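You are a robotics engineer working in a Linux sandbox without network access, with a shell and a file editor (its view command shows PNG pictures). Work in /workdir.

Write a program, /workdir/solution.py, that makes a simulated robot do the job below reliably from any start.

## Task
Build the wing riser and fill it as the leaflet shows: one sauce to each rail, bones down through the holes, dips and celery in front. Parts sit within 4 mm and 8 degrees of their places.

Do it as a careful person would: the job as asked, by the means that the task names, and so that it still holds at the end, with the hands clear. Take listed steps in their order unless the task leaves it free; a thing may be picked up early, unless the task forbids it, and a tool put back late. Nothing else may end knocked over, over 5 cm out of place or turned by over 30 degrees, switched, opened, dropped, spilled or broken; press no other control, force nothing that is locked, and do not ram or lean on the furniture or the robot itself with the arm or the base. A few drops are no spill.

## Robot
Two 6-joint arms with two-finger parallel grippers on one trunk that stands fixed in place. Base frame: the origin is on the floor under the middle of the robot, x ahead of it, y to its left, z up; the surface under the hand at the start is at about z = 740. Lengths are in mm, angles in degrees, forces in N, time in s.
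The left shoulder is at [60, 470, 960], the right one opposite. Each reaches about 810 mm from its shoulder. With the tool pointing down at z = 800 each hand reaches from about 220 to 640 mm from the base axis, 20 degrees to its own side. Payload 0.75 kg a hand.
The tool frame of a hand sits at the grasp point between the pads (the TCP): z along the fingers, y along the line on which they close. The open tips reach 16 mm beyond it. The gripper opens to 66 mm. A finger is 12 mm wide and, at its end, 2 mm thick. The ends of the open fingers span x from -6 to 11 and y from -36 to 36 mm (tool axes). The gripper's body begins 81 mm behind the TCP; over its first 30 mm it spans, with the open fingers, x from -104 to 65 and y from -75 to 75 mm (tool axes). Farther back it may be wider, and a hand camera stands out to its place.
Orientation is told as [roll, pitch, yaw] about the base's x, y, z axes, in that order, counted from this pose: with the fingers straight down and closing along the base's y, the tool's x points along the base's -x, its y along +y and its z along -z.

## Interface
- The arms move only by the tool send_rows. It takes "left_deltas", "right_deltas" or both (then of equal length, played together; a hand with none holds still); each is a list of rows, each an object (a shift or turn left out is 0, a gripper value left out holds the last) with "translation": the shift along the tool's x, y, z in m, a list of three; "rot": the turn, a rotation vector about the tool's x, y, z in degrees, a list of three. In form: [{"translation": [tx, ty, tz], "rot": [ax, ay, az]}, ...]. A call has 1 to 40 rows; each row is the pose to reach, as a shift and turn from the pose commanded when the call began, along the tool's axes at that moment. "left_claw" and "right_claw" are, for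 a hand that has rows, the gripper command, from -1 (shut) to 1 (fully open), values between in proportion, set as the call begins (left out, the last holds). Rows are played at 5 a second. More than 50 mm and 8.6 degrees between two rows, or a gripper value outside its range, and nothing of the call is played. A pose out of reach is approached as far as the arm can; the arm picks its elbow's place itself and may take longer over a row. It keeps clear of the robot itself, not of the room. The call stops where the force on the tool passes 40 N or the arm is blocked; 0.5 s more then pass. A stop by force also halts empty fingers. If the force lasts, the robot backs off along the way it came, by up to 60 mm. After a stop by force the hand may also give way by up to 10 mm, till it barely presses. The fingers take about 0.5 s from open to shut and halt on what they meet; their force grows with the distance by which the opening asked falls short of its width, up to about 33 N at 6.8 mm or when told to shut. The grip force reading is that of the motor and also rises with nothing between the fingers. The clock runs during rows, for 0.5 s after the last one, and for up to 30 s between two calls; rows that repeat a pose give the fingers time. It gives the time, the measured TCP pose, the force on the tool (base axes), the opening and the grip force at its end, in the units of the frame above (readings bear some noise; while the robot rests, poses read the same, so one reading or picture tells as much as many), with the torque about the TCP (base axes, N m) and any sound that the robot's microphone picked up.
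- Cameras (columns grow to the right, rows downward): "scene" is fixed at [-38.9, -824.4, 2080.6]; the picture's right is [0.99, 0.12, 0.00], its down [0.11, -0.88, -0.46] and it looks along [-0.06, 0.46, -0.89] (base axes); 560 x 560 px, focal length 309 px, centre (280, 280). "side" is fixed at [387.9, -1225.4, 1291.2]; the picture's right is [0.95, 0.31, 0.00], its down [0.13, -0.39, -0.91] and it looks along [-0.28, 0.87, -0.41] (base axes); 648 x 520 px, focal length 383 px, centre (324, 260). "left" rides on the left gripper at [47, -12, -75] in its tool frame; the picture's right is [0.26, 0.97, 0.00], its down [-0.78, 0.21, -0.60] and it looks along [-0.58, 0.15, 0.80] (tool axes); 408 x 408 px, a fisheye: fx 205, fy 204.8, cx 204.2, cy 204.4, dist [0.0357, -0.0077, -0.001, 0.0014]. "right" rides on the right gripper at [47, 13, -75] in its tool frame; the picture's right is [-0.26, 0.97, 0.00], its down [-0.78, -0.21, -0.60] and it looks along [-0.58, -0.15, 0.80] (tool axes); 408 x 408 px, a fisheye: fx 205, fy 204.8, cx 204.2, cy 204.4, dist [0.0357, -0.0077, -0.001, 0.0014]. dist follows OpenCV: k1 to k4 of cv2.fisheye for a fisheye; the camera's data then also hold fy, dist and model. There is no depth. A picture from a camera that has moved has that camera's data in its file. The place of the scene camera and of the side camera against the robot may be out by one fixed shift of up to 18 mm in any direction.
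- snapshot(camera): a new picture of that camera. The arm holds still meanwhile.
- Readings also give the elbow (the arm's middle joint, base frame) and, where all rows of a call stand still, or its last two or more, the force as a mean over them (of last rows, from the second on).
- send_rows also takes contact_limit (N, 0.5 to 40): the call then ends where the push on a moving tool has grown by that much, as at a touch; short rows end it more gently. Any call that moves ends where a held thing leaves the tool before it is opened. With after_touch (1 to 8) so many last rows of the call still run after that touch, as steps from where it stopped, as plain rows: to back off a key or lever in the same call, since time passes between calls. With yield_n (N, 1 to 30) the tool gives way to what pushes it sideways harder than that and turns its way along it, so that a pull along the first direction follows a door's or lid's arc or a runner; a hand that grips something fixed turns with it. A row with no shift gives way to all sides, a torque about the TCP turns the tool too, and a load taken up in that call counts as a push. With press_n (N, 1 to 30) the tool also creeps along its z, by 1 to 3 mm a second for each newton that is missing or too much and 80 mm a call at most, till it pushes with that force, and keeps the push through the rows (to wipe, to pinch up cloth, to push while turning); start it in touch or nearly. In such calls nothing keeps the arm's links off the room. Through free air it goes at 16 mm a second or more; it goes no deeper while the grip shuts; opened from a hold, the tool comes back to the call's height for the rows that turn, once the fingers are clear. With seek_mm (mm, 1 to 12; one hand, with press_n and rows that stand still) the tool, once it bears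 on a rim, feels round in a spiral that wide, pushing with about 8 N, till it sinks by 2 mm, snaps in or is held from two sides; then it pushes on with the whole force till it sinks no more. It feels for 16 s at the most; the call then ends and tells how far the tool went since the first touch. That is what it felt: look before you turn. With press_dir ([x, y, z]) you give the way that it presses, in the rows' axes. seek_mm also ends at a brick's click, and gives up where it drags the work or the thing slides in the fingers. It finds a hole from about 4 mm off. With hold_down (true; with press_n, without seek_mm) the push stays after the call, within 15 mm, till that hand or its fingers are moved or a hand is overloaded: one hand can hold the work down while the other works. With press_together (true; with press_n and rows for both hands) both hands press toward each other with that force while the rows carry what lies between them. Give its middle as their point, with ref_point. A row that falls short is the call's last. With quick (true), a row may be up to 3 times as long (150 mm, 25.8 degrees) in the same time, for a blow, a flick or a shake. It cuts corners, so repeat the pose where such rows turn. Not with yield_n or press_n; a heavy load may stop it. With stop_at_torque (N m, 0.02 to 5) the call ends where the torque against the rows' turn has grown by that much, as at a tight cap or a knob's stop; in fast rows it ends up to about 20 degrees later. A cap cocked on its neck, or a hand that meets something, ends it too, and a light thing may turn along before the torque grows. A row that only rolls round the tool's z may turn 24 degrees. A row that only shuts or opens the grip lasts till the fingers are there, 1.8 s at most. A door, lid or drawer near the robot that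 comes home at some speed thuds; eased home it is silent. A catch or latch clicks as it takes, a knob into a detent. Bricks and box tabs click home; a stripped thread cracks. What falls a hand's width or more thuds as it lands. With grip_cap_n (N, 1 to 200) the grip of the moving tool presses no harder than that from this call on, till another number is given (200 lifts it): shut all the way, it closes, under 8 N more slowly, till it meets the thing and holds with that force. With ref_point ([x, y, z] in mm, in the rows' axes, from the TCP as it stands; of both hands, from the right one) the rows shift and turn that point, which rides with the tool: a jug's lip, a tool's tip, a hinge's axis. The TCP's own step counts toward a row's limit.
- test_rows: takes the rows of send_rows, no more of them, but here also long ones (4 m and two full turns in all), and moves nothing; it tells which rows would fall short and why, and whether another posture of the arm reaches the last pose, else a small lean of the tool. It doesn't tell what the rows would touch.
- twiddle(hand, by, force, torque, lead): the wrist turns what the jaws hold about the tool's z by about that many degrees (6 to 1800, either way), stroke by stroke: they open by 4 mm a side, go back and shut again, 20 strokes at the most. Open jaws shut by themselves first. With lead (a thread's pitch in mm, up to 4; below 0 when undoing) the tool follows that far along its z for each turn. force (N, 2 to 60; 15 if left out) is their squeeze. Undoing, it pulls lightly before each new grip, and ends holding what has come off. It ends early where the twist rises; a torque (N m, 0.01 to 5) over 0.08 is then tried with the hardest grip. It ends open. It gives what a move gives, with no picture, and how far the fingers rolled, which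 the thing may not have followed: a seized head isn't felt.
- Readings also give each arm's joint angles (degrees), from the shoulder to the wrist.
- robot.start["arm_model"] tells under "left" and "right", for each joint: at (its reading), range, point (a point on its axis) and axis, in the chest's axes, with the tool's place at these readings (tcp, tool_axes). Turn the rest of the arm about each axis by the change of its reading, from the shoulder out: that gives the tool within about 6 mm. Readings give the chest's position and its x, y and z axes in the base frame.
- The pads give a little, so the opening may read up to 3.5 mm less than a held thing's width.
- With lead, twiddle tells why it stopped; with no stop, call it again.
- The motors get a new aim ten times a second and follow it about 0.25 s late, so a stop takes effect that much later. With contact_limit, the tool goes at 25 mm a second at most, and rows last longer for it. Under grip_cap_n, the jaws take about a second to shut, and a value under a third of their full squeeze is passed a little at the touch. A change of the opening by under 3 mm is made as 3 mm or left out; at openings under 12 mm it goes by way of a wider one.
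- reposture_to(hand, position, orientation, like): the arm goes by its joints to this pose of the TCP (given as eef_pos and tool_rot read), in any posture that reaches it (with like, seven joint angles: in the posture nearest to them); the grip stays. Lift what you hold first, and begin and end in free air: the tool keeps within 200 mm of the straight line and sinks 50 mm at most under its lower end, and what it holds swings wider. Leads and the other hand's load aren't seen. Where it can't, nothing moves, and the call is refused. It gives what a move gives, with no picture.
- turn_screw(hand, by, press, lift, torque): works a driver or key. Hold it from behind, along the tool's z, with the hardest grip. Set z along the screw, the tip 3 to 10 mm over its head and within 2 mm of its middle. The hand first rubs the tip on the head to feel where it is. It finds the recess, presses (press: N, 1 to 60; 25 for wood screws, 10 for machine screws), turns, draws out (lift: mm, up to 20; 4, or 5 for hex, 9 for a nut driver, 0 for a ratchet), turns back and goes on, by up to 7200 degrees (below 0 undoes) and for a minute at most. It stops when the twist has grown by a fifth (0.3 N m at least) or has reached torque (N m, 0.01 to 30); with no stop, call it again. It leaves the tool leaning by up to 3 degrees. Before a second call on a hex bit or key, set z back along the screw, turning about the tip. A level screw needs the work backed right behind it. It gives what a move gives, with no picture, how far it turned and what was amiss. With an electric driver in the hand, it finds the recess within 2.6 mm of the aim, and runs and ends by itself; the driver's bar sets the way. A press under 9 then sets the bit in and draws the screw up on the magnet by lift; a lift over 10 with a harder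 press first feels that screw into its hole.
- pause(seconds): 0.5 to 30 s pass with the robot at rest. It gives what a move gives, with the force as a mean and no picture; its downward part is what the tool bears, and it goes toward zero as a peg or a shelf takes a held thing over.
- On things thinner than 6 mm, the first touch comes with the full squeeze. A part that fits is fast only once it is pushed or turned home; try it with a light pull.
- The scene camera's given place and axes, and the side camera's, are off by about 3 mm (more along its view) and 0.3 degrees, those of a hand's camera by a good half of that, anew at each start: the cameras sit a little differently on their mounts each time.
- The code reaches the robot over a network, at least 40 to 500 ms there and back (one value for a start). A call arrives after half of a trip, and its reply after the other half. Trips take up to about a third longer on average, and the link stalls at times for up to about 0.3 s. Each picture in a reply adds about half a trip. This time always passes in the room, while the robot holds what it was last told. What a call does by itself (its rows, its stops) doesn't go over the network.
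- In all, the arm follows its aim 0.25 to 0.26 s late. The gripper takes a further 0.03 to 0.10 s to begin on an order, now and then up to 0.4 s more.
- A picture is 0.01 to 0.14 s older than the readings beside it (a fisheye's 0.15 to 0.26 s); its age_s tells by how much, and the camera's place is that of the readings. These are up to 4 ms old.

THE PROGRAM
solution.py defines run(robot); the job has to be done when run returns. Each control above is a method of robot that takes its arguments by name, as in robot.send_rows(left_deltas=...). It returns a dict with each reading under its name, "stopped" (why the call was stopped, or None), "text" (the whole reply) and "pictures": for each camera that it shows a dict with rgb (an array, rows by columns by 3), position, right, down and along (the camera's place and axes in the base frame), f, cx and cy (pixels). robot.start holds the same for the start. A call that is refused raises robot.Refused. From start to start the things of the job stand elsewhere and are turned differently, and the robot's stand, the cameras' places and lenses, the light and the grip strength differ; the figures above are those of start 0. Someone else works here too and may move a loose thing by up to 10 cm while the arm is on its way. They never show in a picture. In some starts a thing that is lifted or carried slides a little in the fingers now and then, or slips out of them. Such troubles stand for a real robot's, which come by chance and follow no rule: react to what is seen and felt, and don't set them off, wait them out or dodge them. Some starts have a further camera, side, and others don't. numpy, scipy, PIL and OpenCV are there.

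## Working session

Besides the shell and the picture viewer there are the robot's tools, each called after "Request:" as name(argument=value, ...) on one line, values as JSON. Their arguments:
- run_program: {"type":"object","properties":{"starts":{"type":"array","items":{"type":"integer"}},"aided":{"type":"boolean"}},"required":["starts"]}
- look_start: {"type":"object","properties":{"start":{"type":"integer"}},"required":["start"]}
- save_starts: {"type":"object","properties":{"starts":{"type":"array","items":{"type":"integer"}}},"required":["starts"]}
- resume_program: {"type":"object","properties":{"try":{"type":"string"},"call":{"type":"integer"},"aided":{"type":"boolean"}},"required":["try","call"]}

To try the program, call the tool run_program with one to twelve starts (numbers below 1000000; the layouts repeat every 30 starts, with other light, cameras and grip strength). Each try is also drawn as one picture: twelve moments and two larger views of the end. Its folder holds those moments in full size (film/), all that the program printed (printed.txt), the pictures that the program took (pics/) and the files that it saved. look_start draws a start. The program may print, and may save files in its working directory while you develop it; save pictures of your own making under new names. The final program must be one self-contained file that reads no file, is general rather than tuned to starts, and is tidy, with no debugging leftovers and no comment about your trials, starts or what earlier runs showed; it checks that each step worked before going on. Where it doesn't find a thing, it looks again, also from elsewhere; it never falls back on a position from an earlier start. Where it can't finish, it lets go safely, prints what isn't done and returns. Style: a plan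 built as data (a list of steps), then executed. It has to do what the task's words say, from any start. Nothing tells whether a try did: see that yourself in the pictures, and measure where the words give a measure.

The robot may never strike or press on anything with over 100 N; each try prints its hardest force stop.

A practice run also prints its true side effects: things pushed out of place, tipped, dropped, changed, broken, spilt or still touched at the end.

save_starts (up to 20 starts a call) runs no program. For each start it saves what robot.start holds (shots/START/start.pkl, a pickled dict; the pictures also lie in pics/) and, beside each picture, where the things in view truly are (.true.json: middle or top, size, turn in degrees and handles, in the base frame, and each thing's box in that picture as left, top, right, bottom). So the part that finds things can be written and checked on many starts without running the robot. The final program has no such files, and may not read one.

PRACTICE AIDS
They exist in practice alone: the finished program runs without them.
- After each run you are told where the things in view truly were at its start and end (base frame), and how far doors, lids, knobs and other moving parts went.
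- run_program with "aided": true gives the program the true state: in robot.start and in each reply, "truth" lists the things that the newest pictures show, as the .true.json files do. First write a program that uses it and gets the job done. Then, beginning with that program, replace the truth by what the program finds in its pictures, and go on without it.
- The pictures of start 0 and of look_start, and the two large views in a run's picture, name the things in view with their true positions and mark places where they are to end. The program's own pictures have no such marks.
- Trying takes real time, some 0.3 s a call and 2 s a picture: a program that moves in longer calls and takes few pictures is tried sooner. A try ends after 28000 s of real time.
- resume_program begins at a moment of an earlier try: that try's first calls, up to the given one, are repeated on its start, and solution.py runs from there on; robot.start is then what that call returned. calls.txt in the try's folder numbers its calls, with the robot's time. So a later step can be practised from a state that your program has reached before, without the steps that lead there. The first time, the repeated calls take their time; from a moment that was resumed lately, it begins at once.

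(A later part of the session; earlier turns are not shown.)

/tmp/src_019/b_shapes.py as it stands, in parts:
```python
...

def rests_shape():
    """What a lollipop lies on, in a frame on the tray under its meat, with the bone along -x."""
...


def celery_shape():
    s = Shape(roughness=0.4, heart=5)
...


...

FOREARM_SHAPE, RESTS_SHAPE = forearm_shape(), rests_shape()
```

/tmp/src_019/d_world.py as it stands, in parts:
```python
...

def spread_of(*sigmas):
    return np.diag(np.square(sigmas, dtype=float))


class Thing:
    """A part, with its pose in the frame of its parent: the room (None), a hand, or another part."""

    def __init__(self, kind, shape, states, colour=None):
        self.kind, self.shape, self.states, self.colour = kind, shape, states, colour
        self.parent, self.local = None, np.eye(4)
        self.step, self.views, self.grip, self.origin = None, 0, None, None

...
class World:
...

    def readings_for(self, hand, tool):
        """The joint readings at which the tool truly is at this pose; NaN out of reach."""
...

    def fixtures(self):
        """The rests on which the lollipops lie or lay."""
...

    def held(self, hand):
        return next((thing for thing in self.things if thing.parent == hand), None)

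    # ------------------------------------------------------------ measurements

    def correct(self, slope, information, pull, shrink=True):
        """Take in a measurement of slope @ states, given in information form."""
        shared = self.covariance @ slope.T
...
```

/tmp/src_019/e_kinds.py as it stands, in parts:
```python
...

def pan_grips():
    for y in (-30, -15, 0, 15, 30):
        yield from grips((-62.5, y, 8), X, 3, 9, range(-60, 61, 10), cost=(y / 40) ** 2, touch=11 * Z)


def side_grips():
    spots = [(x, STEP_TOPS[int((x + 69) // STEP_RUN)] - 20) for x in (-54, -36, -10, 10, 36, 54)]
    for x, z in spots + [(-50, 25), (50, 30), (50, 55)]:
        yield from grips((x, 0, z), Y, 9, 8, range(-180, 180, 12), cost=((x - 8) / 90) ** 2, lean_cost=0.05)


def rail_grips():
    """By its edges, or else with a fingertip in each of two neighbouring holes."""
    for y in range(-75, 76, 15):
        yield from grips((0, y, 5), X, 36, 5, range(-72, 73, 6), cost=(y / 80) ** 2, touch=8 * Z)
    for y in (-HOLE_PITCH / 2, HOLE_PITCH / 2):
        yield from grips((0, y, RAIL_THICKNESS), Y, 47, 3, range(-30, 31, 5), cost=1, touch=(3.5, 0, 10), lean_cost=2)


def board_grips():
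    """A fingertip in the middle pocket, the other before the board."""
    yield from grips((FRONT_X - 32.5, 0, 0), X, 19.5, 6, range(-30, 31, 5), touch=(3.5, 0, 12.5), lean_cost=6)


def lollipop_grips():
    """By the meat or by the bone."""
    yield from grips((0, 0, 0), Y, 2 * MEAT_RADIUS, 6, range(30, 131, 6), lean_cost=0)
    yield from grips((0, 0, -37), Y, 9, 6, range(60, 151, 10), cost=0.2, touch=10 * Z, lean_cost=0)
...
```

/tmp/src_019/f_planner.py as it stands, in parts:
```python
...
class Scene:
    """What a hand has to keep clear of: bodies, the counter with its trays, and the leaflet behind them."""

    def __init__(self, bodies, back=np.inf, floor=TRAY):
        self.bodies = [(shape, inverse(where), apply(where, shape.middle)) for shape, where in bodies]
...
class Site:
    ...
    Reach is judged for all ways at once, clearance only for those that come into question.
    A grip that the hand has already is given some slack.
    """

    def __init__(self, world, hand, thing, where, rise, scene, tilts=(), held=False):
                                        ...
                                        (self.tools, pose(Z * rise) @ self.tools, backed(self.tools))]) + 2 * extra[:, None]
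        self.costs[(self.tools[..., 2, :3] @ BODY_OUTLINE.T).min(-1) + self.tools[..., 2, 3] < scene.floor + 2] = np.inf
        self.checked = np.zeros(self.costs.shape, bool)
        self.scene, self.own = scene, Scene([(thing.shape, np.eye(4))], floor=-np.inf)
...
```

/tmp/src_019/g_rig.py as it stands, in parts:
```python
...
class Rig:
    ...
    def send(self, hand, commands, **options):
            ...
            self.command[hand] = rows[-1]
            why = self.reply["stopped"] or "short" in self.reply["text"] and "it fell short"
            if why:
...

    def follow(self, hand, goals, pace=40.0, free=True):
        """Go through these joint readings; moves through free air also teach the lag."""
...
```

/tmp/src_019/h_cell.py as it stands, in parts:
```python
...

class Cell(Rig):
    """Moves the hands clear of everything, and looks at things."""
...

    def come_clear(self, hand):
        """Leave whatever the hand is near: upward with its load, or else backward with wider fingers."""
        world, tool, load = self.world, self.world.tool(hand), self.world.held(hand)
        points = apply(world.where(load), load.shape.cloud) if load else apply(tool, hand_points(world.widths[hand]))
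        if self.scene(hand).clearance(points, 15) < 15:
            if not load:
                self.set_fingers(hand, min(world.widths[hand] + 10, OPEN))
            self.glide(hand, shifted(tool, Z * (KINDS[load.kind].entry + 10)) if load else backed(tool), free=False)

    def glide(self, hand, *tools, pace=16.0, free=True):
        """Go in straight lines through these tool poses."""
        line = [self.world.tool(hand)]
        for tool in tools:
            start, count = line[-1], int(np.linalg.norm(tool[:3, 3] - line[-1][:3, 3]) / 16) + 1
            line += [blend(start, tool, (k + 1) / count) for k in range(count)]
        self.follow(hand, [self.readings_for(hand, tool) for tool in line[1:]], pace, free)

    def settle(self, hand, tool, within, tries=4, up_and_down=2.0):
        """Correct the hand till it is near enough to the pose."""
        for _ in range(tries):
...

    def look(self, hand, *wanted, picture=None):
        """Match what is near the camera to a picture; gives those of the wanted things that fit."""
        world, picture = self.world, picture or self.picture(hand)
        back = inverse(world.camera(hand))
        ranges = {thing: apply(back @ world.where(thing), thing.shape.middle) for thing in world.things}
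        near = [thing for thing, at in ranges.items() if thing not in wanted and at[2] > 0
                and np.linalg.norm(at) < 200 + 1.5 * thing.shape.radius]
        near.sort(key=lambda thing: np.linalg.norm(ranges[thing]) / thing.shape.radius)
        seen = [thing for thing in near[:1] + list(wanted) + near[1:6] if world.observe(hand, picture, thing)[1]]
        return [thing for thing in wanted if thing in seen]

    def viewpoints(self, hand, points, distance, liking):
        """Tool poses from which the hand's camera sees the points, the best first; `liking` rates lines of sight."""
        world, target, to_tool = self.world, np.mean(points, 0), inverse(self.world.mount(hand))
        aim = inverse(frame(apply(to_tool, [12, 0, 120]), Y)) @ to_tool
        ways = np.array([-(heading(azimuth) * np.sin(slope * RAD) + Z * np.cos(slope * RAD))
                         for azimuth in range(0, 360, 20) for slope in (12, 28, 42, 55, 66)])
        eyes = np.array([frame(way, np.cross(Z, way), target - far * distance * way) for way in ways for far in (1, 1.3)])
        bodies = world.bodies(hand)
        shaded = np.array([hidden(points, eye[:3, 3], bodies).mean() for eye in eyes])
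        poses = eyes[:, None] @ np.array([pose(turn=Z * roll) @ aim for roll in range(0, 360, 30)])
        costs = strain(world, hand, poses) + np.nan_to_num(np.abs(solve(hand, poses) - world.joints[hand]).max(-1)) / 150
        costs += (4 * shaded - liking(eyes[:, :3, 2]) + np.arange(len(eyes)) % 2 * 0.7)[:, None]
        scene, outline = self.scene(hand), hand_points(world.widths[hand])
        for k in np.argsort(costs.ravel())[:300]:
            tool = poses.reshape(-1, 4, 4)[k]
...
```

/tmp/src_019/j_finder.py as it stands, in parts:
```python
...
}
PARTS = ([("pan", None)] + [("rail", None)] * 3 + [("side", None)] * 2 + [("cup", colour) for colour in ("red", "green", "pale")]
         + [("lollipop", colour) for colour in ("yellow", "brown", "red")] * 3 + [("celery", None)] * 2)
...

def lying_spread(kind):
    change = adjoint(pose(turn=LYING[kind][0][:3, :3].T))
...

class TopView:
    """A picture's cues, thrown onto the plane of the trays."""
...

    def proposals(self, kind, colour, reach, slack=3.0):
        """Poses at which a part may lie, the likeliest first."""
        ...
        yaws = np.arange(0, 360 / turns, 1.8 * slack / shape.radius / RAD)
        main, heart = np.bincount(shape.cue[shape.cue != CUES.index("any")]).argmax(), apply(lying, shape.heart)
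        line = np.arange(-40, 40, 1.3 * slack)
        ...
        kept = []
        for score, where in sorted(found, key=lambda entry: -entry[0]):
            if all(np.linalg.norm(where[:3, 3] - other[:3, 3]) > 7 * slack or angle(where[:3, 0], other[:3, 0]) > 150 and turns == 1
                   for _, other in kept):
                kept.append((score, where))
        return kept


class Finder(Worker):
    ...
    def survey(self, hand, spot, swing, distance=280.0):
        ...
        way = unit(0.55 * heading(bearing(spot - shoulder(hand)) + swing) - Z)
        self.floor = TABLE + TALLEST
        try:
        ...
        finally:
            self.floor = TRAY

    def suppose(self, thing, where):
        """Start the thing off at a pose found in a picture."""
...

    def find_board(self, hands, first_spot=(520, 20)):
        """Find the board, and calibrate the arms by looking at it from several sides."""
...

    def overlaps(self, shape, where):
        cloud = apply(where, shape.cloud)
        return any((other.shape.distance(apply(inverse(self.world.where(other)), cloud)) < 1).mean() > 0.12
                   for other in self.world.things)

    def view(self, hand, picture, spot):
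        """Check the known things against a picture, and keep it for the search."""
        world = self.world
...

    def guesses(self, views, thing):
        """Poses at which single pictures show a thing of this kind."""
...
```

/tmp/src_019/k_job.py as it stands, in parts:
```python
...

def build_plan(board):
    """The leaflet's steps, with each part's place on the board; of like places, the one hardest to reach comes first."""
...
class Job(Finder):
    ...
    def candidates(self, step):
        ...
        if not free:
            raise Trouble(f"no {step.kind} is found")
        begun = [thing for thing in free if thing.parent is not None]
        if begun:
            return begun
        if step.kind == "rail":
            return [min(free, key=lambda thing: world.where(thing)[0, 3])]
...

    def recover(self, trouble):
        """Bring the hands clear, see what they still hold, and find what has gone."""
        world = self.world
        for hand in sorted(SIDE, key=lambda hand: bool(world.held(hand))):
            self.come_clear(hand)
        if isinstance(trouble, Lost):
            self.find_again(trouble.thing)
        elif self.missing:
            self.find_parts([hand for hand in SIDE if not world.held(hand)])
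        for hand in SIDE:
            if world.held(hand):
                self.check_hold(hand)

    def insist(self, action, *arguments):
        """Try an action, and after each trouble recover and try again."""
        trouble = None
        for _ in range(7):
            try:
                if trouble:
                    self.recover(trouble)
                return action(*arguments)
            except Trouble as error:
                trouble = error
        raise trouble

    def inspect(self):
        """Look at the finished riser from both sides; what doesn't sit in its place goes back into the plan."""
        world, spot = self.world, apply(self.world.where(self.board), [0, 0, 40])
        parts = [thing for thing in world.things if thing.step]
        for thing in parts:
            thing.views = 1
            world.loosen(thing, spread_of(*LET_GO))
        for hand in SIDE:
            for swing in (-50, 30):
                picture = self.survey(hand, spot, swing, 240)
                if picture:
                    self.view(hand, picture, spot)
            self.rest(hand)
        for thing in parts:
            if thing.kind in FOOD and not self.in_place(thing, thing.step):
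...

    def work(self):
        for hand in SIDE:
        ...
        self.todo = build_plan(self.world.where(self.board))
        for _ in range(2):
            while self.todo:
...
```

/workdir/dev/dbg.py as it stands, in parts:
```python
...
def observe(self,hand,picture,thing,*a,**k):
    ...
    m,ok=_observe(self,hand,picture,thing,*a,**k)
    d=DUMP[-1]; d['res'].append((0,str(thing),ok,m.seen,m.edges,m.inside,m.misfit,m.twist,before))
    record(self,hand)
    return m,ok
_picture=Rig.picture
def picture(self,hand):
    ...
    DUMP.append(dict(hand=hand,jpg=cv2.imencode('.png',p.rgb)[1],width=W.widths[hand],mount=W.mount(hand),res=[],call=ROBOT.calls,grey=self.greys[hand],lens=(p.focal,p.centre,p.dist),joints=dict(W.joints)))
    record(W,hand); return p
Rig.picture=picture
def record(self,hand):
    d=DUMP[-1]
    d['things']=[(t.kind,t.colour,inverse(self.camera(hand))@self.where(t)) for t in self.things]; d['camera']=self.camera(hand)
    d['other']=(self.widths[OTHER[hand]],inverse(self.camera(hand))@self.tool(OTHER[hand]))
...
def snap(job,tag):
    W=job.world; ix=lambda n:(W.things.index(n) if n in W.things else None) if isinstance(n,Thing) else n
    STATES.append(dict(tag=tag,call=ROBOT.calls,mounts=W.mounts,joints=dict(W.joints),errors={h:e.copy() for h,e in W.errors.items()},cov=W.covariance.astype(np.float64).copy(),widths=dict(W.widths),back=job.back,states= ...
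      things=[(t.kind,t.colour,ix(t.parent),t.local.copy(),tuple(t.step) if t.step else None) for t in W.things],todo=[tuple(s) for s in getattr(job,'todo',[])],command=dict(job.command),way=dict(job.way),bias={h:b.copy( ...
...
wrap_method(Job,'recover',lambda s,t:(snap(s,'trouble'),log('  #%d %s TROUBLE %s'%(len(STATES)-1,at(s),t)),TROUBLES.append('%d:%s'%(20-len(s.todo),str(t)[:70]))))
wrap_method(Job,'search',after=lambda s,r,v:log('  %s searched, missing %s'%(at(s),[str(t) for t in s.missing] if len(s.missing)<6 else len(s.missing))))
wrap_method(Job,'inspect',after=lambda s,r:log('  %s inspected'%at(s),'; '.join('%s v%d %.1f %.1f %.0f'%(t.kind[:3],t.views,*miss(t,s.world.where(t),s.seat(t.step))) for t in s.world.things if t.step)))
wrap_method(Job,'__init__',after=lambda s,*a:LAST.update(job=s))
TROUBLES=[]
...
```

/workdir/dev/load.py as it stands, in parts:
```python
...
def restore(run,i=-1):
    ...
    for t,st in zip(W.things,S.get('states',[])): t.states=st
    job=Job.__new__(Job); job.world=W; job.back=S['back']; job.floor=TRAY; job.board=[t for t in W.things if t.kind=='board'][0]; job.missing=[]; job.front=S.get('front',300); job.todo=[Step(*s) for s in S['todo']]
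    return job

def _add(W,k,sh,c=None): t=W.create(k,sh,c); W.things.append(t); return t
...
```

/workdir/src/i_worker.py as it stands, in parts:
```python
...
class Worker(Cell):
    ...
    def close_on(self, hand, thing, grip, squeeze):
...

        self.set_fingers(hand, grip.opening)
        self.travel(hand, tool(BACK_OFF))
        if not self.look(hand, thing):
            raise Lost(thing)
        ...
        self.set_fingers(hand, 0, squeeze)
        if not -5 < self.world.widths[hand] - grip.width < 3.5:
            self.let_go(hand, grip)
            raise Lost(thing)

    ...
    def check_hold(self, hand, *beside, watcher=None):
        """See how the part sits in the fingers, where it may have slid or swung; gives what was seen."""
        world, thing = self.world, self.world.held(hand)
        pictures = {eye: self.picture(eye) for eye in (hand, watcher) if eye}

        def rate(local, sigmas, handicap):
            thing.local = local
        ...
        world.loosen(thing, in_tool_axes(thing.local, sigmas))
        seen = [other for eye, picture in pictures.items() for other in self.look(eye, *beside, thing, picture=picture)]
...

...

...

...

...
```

```bash
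cd /workdir/dev; python3 - <<'E'
from ed import *
# ---- trays
cut('b_shapes.py','def rests_shape','def celery_shape','''def tray_shape(bearers):
    s = Shape()
    s.solid((-165, -140, 0), (165, 140, TRAY - TABLE))
    for k in (-1, 1):
        s.solid((k * 160, -140, 0), (k * 165, 140, 12))
        s.solid((-165, k * 135, 0), (165, k * 140, 12))
        if bearers:
            s.solid((-4, k * 64, 0), (152, k * 72, 12))
    return s.done()


def rests_shape():
    """What a lollipop lies on, in a frame on the tray under its meat, with the bone along -x."""
    s = Shape()
    s.solid((-53, -8, 0), (-47, 8, 9))
    for y in (-12.5, 12.5):
        s.solid((-8, y - 1.5, 0), (7, y + 1.5, 4))
    return s.done()


''')
sub('b_shapes.py','FOREARM_SHAPE, RESTS_SHAPE = forearm_shape(), rests_shape()\n','''FOREARM_SHAPE = forearm_shape()

# The trays and the rests on them, from the counter under the middle rail and under the middle piece of meat.
FIXTURES = {
    "rail": [(tray_shape(bearers=True), pose((-74, 0, 0)))],
    "lollipop": [(tray_shape(bearers=False), pose((-21, -52, 0)))]
    + [(rests_shape(), pose((x, y, TRAY - TABLE))) for x in (-100, 0, 100) for y in (-60, 0, 60)],
}
''')
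cut('d_world.py','    def fixtures(self):','    def held','')
sub('d_world.py','self.step, self.views, self.grip, self.origin = None, 0, None, None','self.step, self.views, self.grip, self.origin, self.misses = None, 0, None, None, []')
sub('d_world.py','''def spread_of(*sigmas):
    return np.diag(np.square(sigmas, dtype=float))
''','''def spread_of(*sigmas):
    return np.diag(np.square(sigmas, dtype=float))


def level_spread(where, sigmas):
    """A spread given about and along the room's axes, in the frame of a thing at this pose."""
    change = adjoint(pose(turn=where[:3, :3].T))
    return change @ spread_of(*sigmas) @ change.T
''')
sub('d_world.py','''    def held(self, hand):
        return next((thing for thing in self.things if thing.parent == hand), None)
''','''    def held(self, hand):
        return next((thing for thing in self.things if thing.parent == hand), None)

    def grasps(self, hand):
        """Whether the fingers still stand as far apart as their load is wide."""
        return self.widths[hand] > max(self.held(hand).grip.width - 6.5, 0.8)
''')
# ---- grips
cut('e_kinds.py','def pan_grips','def board_grips','''def pan_grips():
    for touch, extra in ((11 * Z, 0), (15 * Z, 1.5)):
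        for along in (-30, -15, 0, 15, 30):
            yield from grips((-62.5, along, 8), X, 3, 8, range(-60, 61, 10), cost=extra + (along / 40) ** 2, touch=touch)
        yield from grips((0, -82.5, 8), Y, 3, 8, range(-60, 61, 10), cost=extra + 1, touch=touch)


def side_grips():
    """By its faces, or across its top step if it lies flat."""
    spots = [(x, STEP_TOPS[int((x + 69) // STEP_RUN)] - 20) for x in (-54, -36, -10, 10, 36, 54)]
    for x, z in spots + [(-50, 25), (50, 30), (50, 55)]:
        yield from grips((x, 0, z), Y, 9, 8, range(-180, 180, 12), cost=((x - 8) / 90) ** 2, lean_cost=0.05)
    for leans in (range(50, 131, 10), range(-130, -49, 10)):
        yield from grips((STEP_RUN, 0, 92), X, STEP_RUN, 5, leans, cost=4, touch=(3.5, 0, 13.5), lean_cost=0)


def rail_grips():
    """By its edges, more lightly if it lies on a flat top, or else with a fingertip in each of two neighbouring holes."""
    for y in range(-75, 76, 15):
        yield from grips((0, y, 5), X, 36, 5, range(-72, 73, 6), cost=(y / 80) ** 2, touch=8 * Z)
    for y in range(-60, 61, 30):
        yield from grips((0, y, 5), X, 36, 5, range(-40, 41, 10), cost=1.5 + (y / 80) ** 2, touch=(3.5, 0, 13.5))
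    for y in (-HOLE_PITCH / 2, HOLE_PITCH / 2):
        yield from grips((0, y, RAIL_THICKNESS), Y, 48, 2.5, range(-30, 31, 5), cost=1, touch=(3.5, 0, 11), lean_cost=2)


''')
# ---- planner
sub('f_planner.py','''    """What a hand has to keep clear of: bodies, the counter with its trays, and the leaflet behind them."""

    def __init__(self, bodies, back=np.inf, floor=TRAY):''','''    """What a hand has to keep clear of: bodies, the counter, and the leaflet behind them."""

    def __init__(self, bodies, back=np.inf, floor=TABLE):''')
sub('f_planner.py','''    A grip that the hand has already is given some slack.
''','''    A grip that the hand has already is given some slack; one like those that have missed costs more.
''')
sub('f_planner.py','''< scene.floor + 2] = np.inf
''','''< scene.floor + 4] = np.inf
        for missed in thing.misses:
            self.costs += 3 * np.exp(-np.square((self.tools - where @ missed)[..., :3, 2:] * [4, 0.04]).sum((-2, -1)))
''')
# ---- rig
cut('g_rig.py','            why = self.reply["stopped"]','    def follow','''            stopped = self.reply["stopped"]
            if stopped or "short" in self.reply["text"]:
                self.anchor(hand)
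                if stopped or np.abs(self.world.joints[hand] - rows[-1]) @ LEVERS > 50:
                    raise Trouble(f"the {hand} arm was stopped: {stopped or 'it fell short'}")

''')
# ---- cell
cut('h_cell.py','class Cell(Rig):','    def readings_for','''SHOVED = (1, 1, 4, 6, 6, 1)


class Cell(Rig):
    """Moves the hands clear of everything, and looks at things."""

    def __init__(self, robot):
        super().__init__(robot)
        self.back, self.floor, self.fixtures = 660.0, TABLE, []

    def scene(self, hand, without=()):
        return Scene(self.world.bodies(hand, [self.world.held(hand), *without]) + self.fixtures, self.back, self.floor)

    def things_scene(self, without=()):
        return Scene([(t.shape, self.world.where(t)) for t in self.world.things if t not in without] + self.fixtures, self.back)

''')
cut('h_cell.py','    def come_clear','    def glide','''    def come_clear(self, hand):
        """Leave whatever the hand is near: upward with its load, or else backward with wider fingers."""
        world, tool, load = self.world, self.world.tool(hand), self.world.held(hand)
        points = apply(world.where(load), load.shape.cloud) if load else apply(tool, hand_points(world.widths[hand]))
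        if self.scene(hand).clearance(points, 15) < 15:
            if not load:
                self.set_fingers(hand, min(world.widths[hand] + 10, OPEN))
            self.withdraw(hand, shifted(tool, Z * (KINDS[load.kind].entry + 10)) if load else backed(tool))

    def withdraw(self, hand, tool):
        """Go straight to a pose away from the work; where that is out of reach, raise the arm by its shoulder."""
        world = self.world
        if np.isfinite(world.readings_for(hand, tool)).all():
            self.glide(hand, tool, free=False)
        else:
            distance = np.linalg.norm((tool - world.tool(hand))[:3, 3])
            self.follow(hand, [world.joints[hand] - [0, distance / 10, 0, 0, 0, 0]], pace=12, free=False)

''')
cut('h_cell.py','    def look(self','    def viewpoints','''    def look(self, hand, *wanted, picture=None):
        """Match what is near the camera to a picture; gives those of the wanted things that fit."""
        world, picture = self.world, picture or self.picture(hand)
        back = inverse(world.camera(hand))
        ranges = {thing: apply(back @ world.where(thing), thing.shape.middle) for thing in world.things}
        near = [thing for thing, at in ranges.items() if thing not in wanted and at[2] > 0
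                and np.linalg.norm(at) < 200 + 1.5 * thing.shape.radius]
        near.sort(key=lambda thing: np.linalg.norm(ranges[thing]) / thing.shape.radius)
        seen = [thing for thing in near[:1] + list(wanted) + near[1:6]
                if world.observe(hand, picture, thing)[1] or thing in wanted and self.catch_up(hand, picture, thing)]
        return [thing for thing in wanted if thing in seen]

    def catch_up(self, hand, picture, thing):
        """Follow a thing that has been shoved a little, by itself or with the board; tells whether that fits the picture."""
        world = self.world
        if thing.parent in SIDE:
            return False
        fit = world.compare(hand, picture, thing, level_spread(world.where(thing), SHOVED))[0]
        if fit.seen < 25 or fit.edges < 0.7 or fit.inside < 0.7 or fit.misfit > 25:
            return False
        moved = thing.parent if thing.step else thing
        world.loosen(moved, level_spread(world.where(moved), SHOVED))
        return world.observe(hand, picture, thing)[1]

''')
# ---- worker
sub('i_worker.py','''        if not -5 < self.world.widths[hand] - grip.width < 3.5:
            self.let_go(hand, grip)
''','''        if not max(grip.width - 6, 0.8) < self.world.widths[hand] < grip.width + 4.5:
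            thing.misses.append(grip.pose)
            self.world.loosen(thing, spread_of(*LET_GO))
            self.let_go(hand, grip)
''')
sub('i_worker.py','''        self.set_fingers(hand, grip.opening)
        self.glide(hand, backed(self.world.tool(hand)), free=False)
''','''        self.set_fingers(hand, grip.opening)
        self.withdraw(hand, backed(self.world.tool(hand)))
''')
sub('i_worker.py','''        world, thing = self.world, self.world.held(hand)
        pictures = {''','''        world, thing = self.world, self.world.held(hand)
        if not world.grasps(hand):
            raise Lost(thing)
        pictures = {''')
cut('i_worker.py','        seen = [other for eye, picture in pictures.items()','    def pick_up','''        return [other for eye, picture in pictures.items() for other in self.look(eye, *beside, thing, picture=picture)]

''')
sub('i_worker.py','self.glide(hand, shifted(self.world.tool(hand), Z * lift), free=False)','self.withdraw(hand, shifted(self.world.tool(hand), Z * lift))')
cut('i_worker.py','        def stray():','    def put_down','''        def stray():
            """How far the part's feet are off sideways, how high the highest is, how far it leans, and what is seen."""
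            seen = self.check_hold(hand, *place.carriers, watcher=watcher)
            where, seat = world.where(thing), place.seat() @ turn
            off = apply(where, kind.feet) - apply(seat, kind.feet)
            return np.hypot(off[:, 0], off[:, 1]).max(), off[:, 2].max(), angle(where[:3, 2], seat[:3, 2]), seen

        if place.carriers and not set(place.carriers) & set(stray()[3]):
            raise Lost(place.carriers[0])
        for k in range(8):
            self.run_in(hand, readings(kind.entry + 3 * (k == 0)), readings(kind.entry) - readings(kind.entry + 10))
            sideways, height, tilt, seen = stray()
            if thing in seen and sideways < kind.play * (1 + k / 12) and height < kind.entry + 6 and tilt < 2:
                break
        if thing not in seen or sideways > 3.5:
            raise Trouble(f"the {thing} can't be lined up")
        above = world.tool(hand)
        for aim in [*np.arange(kind.entry - 10, kind.drop + 3, -13), kind.drop - 2.5]:
            self.run_on(hand, [readings(aim)])
            world.moved(hand, world.joints[hand], shaken=aim < kind.drop)
            world.loosen(self.board, spread_of(*NUDGED))
            sideways, height, tilt, _ = stray()
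            depth = max(kind.entry - 15 - aim, 0)
            if sideways > 3.5 + depth / 10 or height > aim + 5.5 or tilt > 5 + depth / 7:
                self.withdraw(hand, shifted(above, Z * 10))
                return False
        return True

''')
cut('i_worker.py','        own = unit(seat','        if not any(self.insert','''        own, low = unit(seat[:3, 3] - world.camera(hand)[:3, 3]), 3 * (kind.turns > 2)
        sights = (apply(seat, kind.feet)[:, None] + AROUND + Z * (kind.entry - 2)).reshape(-1, 3)
        watching = self.go_and_see(OTHER[hand], sights, 190, lambda ways: -3 * (ways @ own) ** 2 - low * ways[:, 2] ** 2)
        watcher = OTHER[hand] if watching else None
''')
sub('i_worker.py','''        self.glide(hand, backed(world.tool(hand)), free=False)
        seen = [''','''        self.withdraw(hand, backed(world.tool(hand)))
        seen = [''')
E
sed -n '/def put_down/,$p' ../src/i_worker.py
```

```text
    def put_down(self, hand, thing, place, turn):
        """Bring the held part over its seat, with the other hand's camera looking on, and let go once it is in."""
        world, kind, seat = self.world, KINDS[thing.kind], place.seat()
        self.travel(hand, shifted(seat @ turn, Z * (kind.entry + 14)) @ inverse(thing.local))
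        own, low = unit(seat[:3, 3] - world.camera(hand)[:3, 3]), 3 * (kind.turns > 2)
        sights = (apply(seat, kind.feet)[:, None] + AROUND + Z * (kind.entry - 2)).reshape(-1, 3)
        watching = self.go_and_see(OTHER[hand], sights, 190, lambda ways: -3 * (ways @ own) ** 2 - low * ways[:, 2] ** 2)
        watcher = OTHER[hand] if watching else None
        if not any(self.insert(hand, thing, place, turn, watcher) for _ in range(4)):
            raise Trouble(f"the {thing} doesn't go into its place")
        self.set_fingers(hand, thing.grip.opening)
        if kind.drop:
            world.put(thing, None, place.seat() @ min(symmetries(thing.kind), key=lambda other: np.abs(other - turn)[:3, :3].sum()),
                      spread_of(4, 2, 2, 1.5, 1.5, 1))
        world.attach(thing, self.board if place.carriers else None)
        world.loosen(thing, spread_of(*LET_GO))
        self.withdraw(hand, backed(world.tool(hand)))
        seen = [other for eye in (hand, watcher) if eye for other in self.look(eye, *place.carriers, thing)]
        self.rest(OTHER[hand])
        if thing not in seen:
            raise Lost(thing)
```

```bash
cd /workdir/dev; python3 - <<'E'
from ed import *
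sub('i_worker.py','''        if place.carriers and not set(place.carriers) & set(stray()[3]):
''','''        seen = stray()[3]
        if place.carriers and not set(place.carriers) & set(seen):
''')
sub('i_worker.py','''            self.let_go(hand, grip)
            raise Lost(thing)
''','''            self.let_go(hand, grip)
            raise Trouble(f"the fingers miss the {thing}")
''')
sub('d_world.py','''self.step, self.views, self.grip, self.origin, self.misses = None, 0, None, None, []''','''self.step, self.views, self.grip, self.origin = None, 0, None, None
        self.misses, self.hunches = [], []''')
f='j_finder.py'
sub(f,'''PARTS = (''','''# How a part may lie on any flat top after a fall or a move.
RESTING = {"side": [pose(), pose(Z * 4.5, X * 90), pose(Z * 4.5, X * -90)], "lollipop": [pose(Z * MEAT_RADIUS, Y * 101)]}
ASTRAY = (7, 7, 5, 6, 6, 7)
PARTS = (''')
cut(f,'def lying_spread','class TopView','')
cut(f,'    def proposals','        main, heart','''    def proposals(self, thing, lying, slack=3.0, reach=160):
        """Poses at which a thing may lie like this, the likeliest first."""
        shape, found = thing.shape, []
        turns = KINDS[thing.kind].turns if thing.kind in ("pan", "rail", "celery", "cup") else 1
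        yaws = np.arange(0, 360 / turns, 1.8 * slack / shape.radius / RAD)
''')
sub(f,'''        for score, where in sorted(found, key=lambda entry: -entry[0]):
            if all(np.linalg.norm(where[:3, 3] - other[:3, 3]) > 7 * slack or angle(where[:3, 0], other[:3, 0]) > 150 and turns == 1
                   for _, other in kept):
                kept.append((score, where))
        return kept
''','''        for _, where in sorted(found, key=lambda entry: -entry[0]):
            if all(np.linalg.norm(where[:3, 3] - other[:3, 3]) > 7 * slack or where[:3, 0] @ other[:3, 0] < -0.85 and turns == 1
                   for other in kept):
                kept.append(where)
                yield where
''')
sub(f,'self.floor = TRAY','self.floor = TABLE')
cut(f,'    def suppose','    def find_board','''    def suppose(self, thing, where, sigmas):
        """Start the thing off at a pose found in a picture."""
        self.world.put(thing, None, where, level_spread(where, sigmas))

    def spot_board(self, hand, picture, spot):
        """Look for the board's outline, then for the turn at which its grooves and pockets fit."""
        world, fits, (lying, sigmas) = self.world, [], LYING["board"]
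        for where in itertools.islice(TopView(picture, world.camera(hand), spot).proposals(self.board, lying, slack=10), 1):
            for quarter in range(4):
                self.suppose(self.board, where @ pose(turn=Z * 90 * quarter), sigmas)
                fit = world.compare(hand, picture, self.board)[0]
                fits.append((fit.edges * fit.seen, fit.edges, self.board.local))
        fits.sort(key=lambda fit: -fit[0])
        if fits and fits[0][0] > max(150, 1.25 * fits[1][0]) and fits[0][1] > 0.66:
            self.suppose(self.board, fits[0][2], sigmas)
            world.things.append(self.board)

''')
cut(f,'    def overlaps','    def view(','''    def overlaps(self, shape, where):
        """Whether a part here would take up another's room; on the board and in the pan it may lie."""
        cloud = apply(where, shape.cloud)
        return any((other.shape.distance(apply(inverse(self.world.where(other)), cloud))
                    < (-5 if other.kind in ("board", "pan") else 1)).mean() > 0.12 for other in self.world.things)

''')
cut(f,'    def guesses',None,'''    def fuse(self, views, thing, where, sigmas):
        """The pose near this one that suits the pictures best, taking them in turn; None if the first doesn't show it."""
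        spread = level_spread(where, sigmas)
        for view in views:
            fit = self.fit(view, thing, where, spread + BETWEEN_VIEWS / 4)
            if fit.seen > 20 and fit.edges > 0.55 and fit.inside > 0.7:
                damping = np.linalg.inv(np.eye(6) + fit.information @ BETWEEN_VIEWS / 4)
                pull = (fit.information + np.linalg.inv(spread + BETWEEN_VIEWS / 4)) @ fit.twist
                spread = np.linalg.inv(np.linalg.inv(spread) + damping @ fit.information)
                where = where @ small_pose(spread @ damping @ pull)
            elif view is views[0]:
                return None
        return where

    def ways_to_lie(self, thing):
        """How a part that has left its tray may lie: on the counter, on the board or on the riser."""
        tops = [TABLE + 2, TABLE + BOARD_THICKNESS]
        if thing.kind in ("rail", "lollipop") and any(other.step and other.kind == "side" for other in self.world.things):
            tops += [tops[1] + top - GROOVE_DEPTH + RAIL_THICKNESS for top in STEP_TOPS]
        return [(shifted(rest, Z * top), ASTRAY) for top in tops for rest in RESTING.get(thing.kind, [pose()])]

    def guesses(self, views, wanted, astray):
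        """Lists of poses, each with its sigmas, at which parts of one sort seem to be; the likelier list comes first."""
        thing = wanted[0]
        turns = [views[k:] + views[:k] for k in range(len(views))]
        yield [(self.fuse(order, thing, where, ASTRAY), ASTRAY) for each in wanted for where in each.hunches for order in turns]
        for lying, sigmas in [LYING[thing.kind]] + self.ways_to_lie(thing) * astray:
            yield [(self.fuse(order if sigmas is ASTRAY else order[:1], thing, where, sigmas), sigmas) for order in turns
                   for where in itertools.islice((where for where in itertools.islice(order[0].top.proposals(thing, lying), 12)
                                                  if not self.overlaps(thing.shape, where)), 4)]

    def search(self, views, astray):
        """Give up the loose things that the pictures contradict, and look in them for the missing ones."""
        world, new = self.world, []
        for thing in [thing for thing in world.things if thing.views <= 0 and not thing.step and thing is not self.board]:
            self.forget(thing)
        for sort in dict.fromkeys((thing.kind, thing.colour) for thing in self.missing):
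            wanted = [thing for thing in self.missing if (thing.kind, thing.colour) == sort]
            for guesses in self.guesses(views, wanted, astray):
                guesses = [guess for guess in guesses if guess[0] is not None]
                while wanted and guesses:
                    scores = [self.support(views, wanted[0], where) for where, _ in guesses]
                    if max(scores) <= 0:
                        break
                    new.append(wanted.pop())
                    self.suppose(new[-1], *guesses[np.argmax(scores)])
                    self.missing.remove(new[-1])
                    world.things.append(new[-1])
                    guesses = [guess for guess in guesses if not self.overlaps(new[-1].shape, guess[0])]
                if not wanted:
                    break
        for view in views:
            now = world.joints[view.hand]
            world.moved(view.hand, view.joints)
            for thing in new:
                thing.views += world.observe(view.hand, view.picture, thing, edges=0.6, inside=0.7)[1]
            world.moved(view.hand, now)

    def forget(self, thing, *hunches):
        """Count a part as missing, with poses at which it is worth looking for it first."""
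        thing.hunches = [self.world.where(thing), *hunches]
        thing.parent, thing.step, thing.views = None, None, 0
        self.world.things.remove(thing)
        self.missing.append(thing)

    def look_over(self, hand, spots, swings, astray):
        pictures = ((self.survey(hand, spot, swing), spot) for spot, swing in zip(spots, swings))
        self.search([self.view(hand, picture, spot) for picture, spot in pictures if picture], astray)
        self.rest(hand)

    def find_parts(self, hands, astray=False):
        """Look over the counter on both sides of the board till every part has been seen twice."""
        world, middle = self.world, self.world.where(self.board)[1, 3]
        trays = [(430, 250), (600, 250), (600, 400), (430, 400), (500, 320)]
        rounds = [((0, 30, -30, 0, 60), trays), ((-50, -40, 40, 60, -70), trays),
                  ((0, 40, -40, 0, 70), [(400, 90), (620, 110), (660, 0), (400, 0), (500, 40)]),
                  ((0, 0, 30, -30, 0), [(680, 200), (680, 380), (600, 540), (430, 540), (520, 480)]), ((70, 60, 0, -50, 0), trays)]
        for k, (swings, spots) in enumerate(rounds):
            for hand in hands:
                self.look_over(hand, [np.array([x, middle - SIDE[hand] * y, TRAY + 10]) for x, y in spots], swings, astray or k > 0)
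                if not self.missing and all(thing.views > 1 for thing in world.things if not thing.step):
                    return

    def find_trays(self):
        """Place the trays by the parts that lie on them."""
        self.fixtures = []
        for kind, axis in (("rail", 0), ("lollipop", 2)):
            poses = np.array([self.world.where(thing) for thing in self.world.things if thing.kind == kind])
            if len(poses):
                yaw = np.median([bearing(way * np.sign(way[0])) for way in poses[:, :3, axis]])
                middle = pose([*np.median(poses[:, :2, 3], axis=0), TABLE], Z * yaw)
                self.fixtures += [(shape, middle @ at) for shape, at in FIXTURES[kind]]

    def free_hands(self, spot):
        """The empty hands, brought to rest; the one nearer to the spot comes first."""
        hands = sorted((hand for hand in SIDE if not self.world.held(hand)), key=lambda hand: np.linalg.norm(shoulder(hand) - spot))
        for hand in hands:
            self.rest(hand)
        return hands

    def find_board_again(self):
        spot = self.world.where(self.board)[:3, 3]
        hands = self.free_hands(spot)
        self.world.things.remove(self.board)
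        try:
            self.find_board(hands[:1], spot[:2])
        finally:
            if self.board not in self.world.things:
                self.world.things.append(self.board)

    def find_again(self, thing):
        """Search about the place from which a part has gone, then the whole counter."""
        world, spot = self.world, np.r_[thing.hunches[0][:2, 3], TRAY + 10]
        hands = self.free_hands(spot)
        for other in world.things:
            if np.linalg.norm(world.where(other)[:3, 3] - spot) < 200:
                other.views = 1
        for hand, swings in zip(hands * 2, [(0, -50, 50, 25), (-25, 80, -80, 0)]):
            self.look_over(hand, [spot + 40 * heading(90 * k + swings[0]) for k in range(4)], swings, astray=True)
            if not self.missing:
                return
        self.find_parts(hands, astray=True)
''')
f='k_job.py'
sub(f,'''def build_plan''','''class Missing(Trouble):
    """A part that a step needs has not been found."""


def build_plan''')
sub(f,'raise Trouble(f"no {step.kind} is found")','raise Missing(f"no {step.kind} is found")')
sub(f,'''        begun = [thing for thing in free if thing.parent is not None]
        if begun:
            return begun
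''','''        begun = [thing for thing in free if thing.origin is not None or self.in_place(thing, step)]
        if begun:
            return [max(begun, key=lambda thing: (thing.parent in SIDE, self.in_place(thing, step)))]
''')
cut(f,'    def recover','    def inspect','''    def recover(self, trouble):
        """Bring the hands clear, see what they still hold, and find what has gone."""
        world, lost = self.world, trouble.thing if isinstance(trouble, Lost) else None
        for hand in sorted(SIDE, key=lambda hand: bool(world.held(hand))):
            thing = world.held(hand)
            if thing and not world.grasps(hand):
                self.forget(thing, self.seat(self.todo[0]))
                self.withdraw(hand, shifted(world.tool(hand), Z * 40))
            self.come_clear(hand)
        if lost and (lost is self.board or lost.step):
            self.find_board_again()
        elif lost in world.things and lost.parent not in SIDE:
            self.forget(lost)
        if isinstance(trouble, Missing):
            self.find_parts(self.free_hands(world.where(self.board)[:3, 3]), astray=True)
        elif self.missing and self.missing[-1].hunches:
            self.find_again(self.missing[-1])
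        for hand in SIDE:
            if world.held(hand):
                self.rest(OTHER[hand])
                watching = self.go_and_see(OTHER[hand], world.tool(hand)[:3, 3], 190, lambda ways: 3 * (ways @ world.tool(hand)[:3, 1]) ** 2)
                self.check_hold(hand, watcher=OTHER[hand] if watching else None)
                self.rest(OTHER[hand])

    def insist(self, action, *arguments):
        """Try an action, and after each trouble recover and try again."""
        trouble = None
        for _ in range(8):
            try:
                if trouble:
                    self.recover(trouble)
                return action(*arguments)
            except Trouble as error:
                if isinstance(error, Missing) and isinstance(trouble, Missing):
                    raise
                trouble = error
        raise trouble

''')
cut(f,'    def work(self)','        for _ in range(2):','''    def take_stock(self):
        """Find the board, the parts and their trays, and lay the plan out for them."""
        world = self.world
        for hand in SIDE:
            self.rest(hand)
        self.find_board(SIDE)
        self.find_parts(SIDE)
        self.find_trays()
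        self.back = max(apply(world.where(thing), thing.shape.cloud)[:, 0].max() for thing in world.things) + 45
        self.todo = build_plan(world.where(self.board))

    def work(self):
        self.insist(self.take_stock)
''')
# dev
sub('dev/dbg.py','''    d=DUMP[-1]; d['res'].append''','''    d=DUMP[picture.idx]; d['res'].append''')
sub('dev/dbg.py','''    record(self,hand)
    return m,ok''','''    record(self,hand,d)
    return m,ok''')
sub('dev/dbg.py','''    record(W,hand); return p''','''    p.idx=len(DUMP)-1; record(W,hand,DUMP[-1]); return p''')
sub('dev/dbg.py','''def record(self,hand):
    d=DUMP[-1]
''','''def record(self,hand,d):
''')
sub('dev/dbg.py',"greys=job.greys,","greys=job.greys,missing=[(t.kind,t.colour,t.states,t.hunches,t.origin) for t in job.missing],fixtures=[at for _,at in job.fixtures],misses=[t.misses for t in W.things],")
sub('dev/dbg.py',"wrap_method(Job,'search',after=lambda s,r,v:log('  %s searched, missing %s'%(at(s),","wrap_method(Job,'search',lambda s,v,a:(snap(s,'search'),LAST.update(cpu=time.process_time(),n=len(s.world.things))),after=lambda s,r,v,a:log('  #%d %s searched %.0fs %s missing %s'%(len(STATES)-1,at(s),time.process_time()-LAST['cpu'],[(str(t),twist_of(t.local).round().tolist()) for t in s.world.things[LAST['n']:]] if a and len(s.world.things)-LAST['n']<3 else '',")
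sub('dev/dbg.py',"wrap_method(Job,'__init__'","wrap_method(Job,'let_go',lambda s,h,g:log('    %s let go at w%.1f'%(at(s),s.world.widths[h])))\nwrap_method(Job,'catch_up',after=lambda s,r,h,p,t:r and log('    %s caught up %s'%(at(s),t)))\nwrap_method(Job,'__init__'")
sub('dev/load.py',"job.floor=TRAY;","job.floor=TABLE; job.fixtures=list(zip([s for k in FIXTURES for s,_ in FIXTURES[k]],S.get('fixtures',[])));")
sub('dev/load.py',"    return job\n","""    for k,c,st,h,o in S.get('missing',[]): t=Thing(k,make_shape(k,c),st,c); t.hunches=h; t.origin=o; job.missing.append(t)
    for t,m in zip(W.things,S.get('misses',[])): t.misses=m
    return job
""")
sub('dev/t12.py',"job.floor=TRAY","job.floor=TABLE; job.find_trays()")
E
grep -n "lying_spread\|fixtures()" ../src/*.py; ./mk.sh dbg.py; (FROM=0 TO=20 python3 t12.py 0 12 4 > /tmp/a.txt 2>&1 & FROM=0 TO=6 python3 t12.py 1 11 13 14 15 16 17 18 21 25 29 > /tmp/b.txt 2>&1; wait); cat /tmp/a.txt /tmp/b.txt
```

```text
 0 L1  | lr1 L0  | L0  L0  L4 ~ | R1  rl1 R0  | R0  R0  rl0 | R0  R0  rl0 | R0  R0  R0  | rl3 R1  9s
12 L1  | lr1 L0  | L0  L2  <bL3 | R0  rl0 rl1 | R0  rl1 rl0 | R0  R1  rl0 | R1  R0  R0  | rl2 R1  7s
 4 L2  | L0  lr2 | L0  L0  L4 ~ | R2  R1  R0  | rl0 rl0 R1  | rl0 rl0 rl0 | [R0 P[386.  79.]]L0 [R0 P[386.  79.]]L0 [R0 P[386.  79.]]L0 | [R1 T[ 386. -384.]]rl4 rl4 40s
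 1 L1  | lr1 L0  | L0  L2 ~ lr5 | 2s
11 L1  | L0  L0  | L0  L0  L1  | 2s
13 L1  | lr1 L0  | L0  L2 ~ [L1 T[570. 315.]]lr2 | 1s
14 L1  | lr1 L0  | L0  L0  L1  | 0s
15 L1  | L1  L0  | L0  L0  L1  | 0s
16 L1  | L1  L0  | L0  L0  L1  | 0s
17 L1  | lr1 L0  | L0  L1  [L1 T[570. 365.]]L4~ | 1s
18 L1  | lr1 L0  | L0  L2  lr4 | 2s
21 L1  | lr1 L0  | L0  L0  L1  | 1s
25 L1  | lr1 L0  | L0  L0  L3 ~ | 0s
29 L1  | lr1 L0  | L0  L0  [L1 T[570. 365.]]L3~ | 1s
```

```bash
cd /workdir/dev; tail -22 ../runs/019_start34/log.txt | cut -c1-150 | head -12; cat > fs.py <<'E'
# fs.py RUN state firstpic n : replay a search offline
from dv import *
import time
run=sys.argv[1]; job=restore(run,int(sys.argv[2])); D=getrun(run); W=job.world; lo,n=int(sys.argv[3]),int(sys.argv[4])
for h in SIDE:
    if W.held(h): job.forget(W.held(h))
t=job.missing[-1]; spot=np.r_[t.hunches[0][:2,3],TRAY+10] if len(sys.argv)<6 else np.array([*map(float,sys.argv[5:7]),TRAY+10]); views=[]
for d in D[lo:lo+n]:
    for h in SIDE: W.moved(h,d['joints'][h])
    W.widths[d['hand']]=d['width']; views.append(job.view(d['hand'],pic_of(d),spot))
t0=time.time(); job.search(views,True); print('%.1fs'%(time.time()-t0),[str(m) for m in job.missing],t,twist_of(t.local),t.views)
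save(tile([overlay(v.picture,[(x.shape,inverse(v.camera)@W.where(x)) for x in W.things],1)[::-1,::-1] for v in views[:4]],4 if n>2 else 2))
E

```

```text
  #10 c219 p76 t303 over cost 3.3 at [59.2  0.  84.6]
  #11 c222 p77 t306 TROUBLE the side is not where it was
  c236 p81 t323 searched, missing ['side']
  c250 p85 t342 searched, missing ['side', 'rail']
  c267 p90 t362 searched, missing []
  c284 p95 t383 searched, missing []
  c301 p100 t402 searched, missing []
#12 c303 p100 t406 cpu54 STEP 2 side None
  c303 p100 t406 pick l cost 3.3 lean 46 at [ 5.5  0.  65.6]
  #13 c307 p101 t414 TROUBLE the side is not where it was
  c323 p105 t433 searched, missing ['side']
  c337 p109 t452 searched, missing []
```

```bash
cd /workdir/dev; grep -n "STOP\|TROUBLE" ../runs/019_start34/log.txt | cut -c1-170 | head; python3 dv.py 019_start34 40:62 | cut -c1-140
```

```text
30:  #5 c168 p63 t232 TROUBLE the side is not where it was
37:  STOP 217 stopped in row 23 (left hand): the held thing left the tool; the commanded pose is now the measured one
38:  #8 c218 p75 t303 TROUBLE the left arm was stopped: stopped in row 23 (left hand): the held thing left the tool; the commanded pose is now the measured one
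41:  #11 c222 p77 t306 TROUBLE the side is not where it was
49:  #13 c307 p101 t414 TROUBLE the side is not where it was
54:  #15 c353 p112 t476 TROUBLE the side is not where it was
58:  #17 c376 p117 t506 TROUBLE the side is not where it was
40 c129 l 
41 c130 r pan(41 1.00 1.00 1) board(111 0.65 1.00 2) side(79 0.96 0.99 3) !redL(7 0.71 0.64 0) pan(22 0.95 1.00 0) board(163 0.86 0.95 4) si
42 c132 l 
43 c133 r pan(39 1.00 1.00 0) board(104 0.88 0.99 3) side(72 0.94 1.00 3) !redL(0 0.00 0.00 0) pan(22 1.00 1.00 0) board(162 0.91 0.95 0) si
44 c135 l 
45 c136 r pan(38 1.00 1.00 0) board(100 0.65 0.99 0) side(80 0.99 0.99 2) !redL(10 0.70 0.41 1) pan(22 0.95 1.00 0) board(137 0.83 0.97 1) s
46 c138 l 
47 c139 r pan(35 1.00 1.00 0) board(102 0.89 0.99 6) side(69 0.94 0.99 1) !redL(7 1.00 0.60 0) pan(21 0.95 1.00 0) board(138 0.90 0.94 1) si
48 c141 l 
49 c142 r pan(37 1.00 1.00 0) board(99 0.68 1.00 1) side(81 0.93 0.99 1) !redL(8 0.88 0.67 0) pan(21 0.95 1.00 0) board(137 0.90 0.95 0) sid
50 c144 l 
51 c145 r pan(34 1.00 1.00 0) board(95 0.72 1.00 1) side(81 0.91 0.99 0) !redL(8 0.62 0.40 0) pan(23 0.96 1.00 1) board(133 0.86 0.96 1) sid
52 c147 l 
53 c148 r pan(38 0.97 1.00 0) board(99 0.70 1.00 1) side(81 0.95 0.99 0) !redL(7 0.57 0.62 0) pan(22 0.91 1.00 0) board(130 0.90 0.95 0) sid
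54 c150 l 
55 c151 r pan(38 0.97 1.00 0) board(105 0.86 0.99 4) side(79 0.94 0.99 1) !redL(7 0.86 0.53 0) pan(23 0.91 1.00 0) board(135 0.89 0.95 0) si
56 c153 l 
57 c154 r pan(44 1.00 1.00 0) board(81 0.72 0.99 2) side(49 0.88 0.96 3) !redL(11 0.64 0.59 0) pan(23 0.91 1.00 0) board(135 0.74 0.97 0) si
58 c156 l 
59 c157 r pan(44 1.00 1.00 1) board(87 0.68 1.00 1) side(47 0.85 0.95 4) !redL(10 0.80 0.62 1) pan(21 0.95 1.00 0) board(135 0.75 0.94 1) si
60 c160 l pan(69 0.99 1.00 1) board(152 0.64 0.99 0) side(59 0.76 0.99 2)
61 c161 r pan(22 0.91 1.00 0) board(132 0.75 0.95 1) side(67 0.93 1.00 22) brownL(22 0.82 0.77 0) redL(45 0.80 0.90 0) !yellowL(0 0.00 0.00 
```

```bash
cd /workdir/dev; sed -n '12,38p' ../runs/019_start34/log.txt | cut -c1-130; python3 fs.py 019_start34 8 77 4
```

```text
    c104 p34 t140 DOWN w off [ 0.4 -0.9  0.5] rot [-0.2  0.2 -0.2] w2.4 F[-4.  5.  2.]
    c110 p36 t151 free off [ 0.3 -0.4  1.3] rot [-0.4  1.1 -0. ] w21.3 F[ 3. -5. -1.]
#2 c110 p36 t151 cpu27 STEP 1 side None
  c110 p36 t151 pick l cost 0.1 lean 12 at [-11.2   0.   67.5]
    c122 p39 t168 took w8.1 f33.5 local [-0.   0.2 -0.  -0.1 -0.   0.4]
  #3 c124 p40 t170 put l cost 0.0 tilt 0
    c133 p44 t185 over w off [ 1.6  0.9 19.6] rot [-0.3 -0.2  0.4] w8.1 F[ 0. -1.  1.]
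    c136 p46 t188 over w off [-0.5  1.1 14.8] rot [0.3 0.4 0.1] w8.1 F[ 1. -1.  0.]
    c139 p48 t192 over w off [ 0.8 -0.5 15.4] rot [-0.1 -0.1  0. ] w8.1 F[ 1. -1.  1.]
    c142 p50 t196 over w off [-0.5 -0.8 17.1] rot [-0.  -0.2  0.1] w8.1 F[ 0. -1.  0.]
    c145 p52 t200 over w off [ 0.2  1.9 14. ] rot [-0.1  0.5  0. ] w8.1 F[-1.  2.  1.]
    c148 p54 t204 over w off [-0.2 -1.8 17.3] rot [ 0.1 -0.5  0. ] w8.1 F[ 2. -0.  1.]
    c151 p56 t208 over w off [ 0.4  0.7 17.9] rot [-0.1 -0.2  0.1] w8.1 F[ 1. -1.  1.]
    c154 p58 t210 DOWN w off [-0.5  0.3  4.7] rot [-0.1  0.4 -0.5] w8.1 F[-3.  4.  2.]
    c157 p60 t213 DOWN w off [ 0.1 -0.8  0.7] rot [ 0.1  0.4 -0.6] w8.1 F[ 1. -0.  8.]
    c163 p62 t223 free off [ 0.2 -0.5  0.2] rot [ 0.1  0.1 -0.1] w24.9 F[ 4. -5. -1.]
#4 c163 p62 t223 cpu31 STEP 2 side None
  c163 p62 t223 pick l cost 4.3 lean 48 at [ 5.5  0.  65.6]
  #5 c168 p63 t232 TROUBLE the side is not where it was
  c185 p67 t254 searched, missing ['rail']
  c199 p71 t269 searched, missing []
#6 c201 p71 t273 cpu36 STEP 2 side None
  c201 p71 t273 pick l cost 4.4 lean 48 at [ 5.5  0.  65.6]
    c212 p74 t289 took w8.4 f32.6 local [-0.  -0.2  0.  -1.7  0.  -1.3]
  #7 c214 p75 t290 over cost 3.3 at [59.2  0.  84.6]
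  STOP 217 stopped in row 23 (left hand): the held thing left the tool; the commanded pose is now the measured one
  #8 c218 p75 t303 TROUBLE the left arm was stopped: stopped in row 23 (left hand): the held thing left the tool; the commanded po
8.5s [] side [-74.16  59.38 -72.18 445.82 108.57 773.28] 3
```

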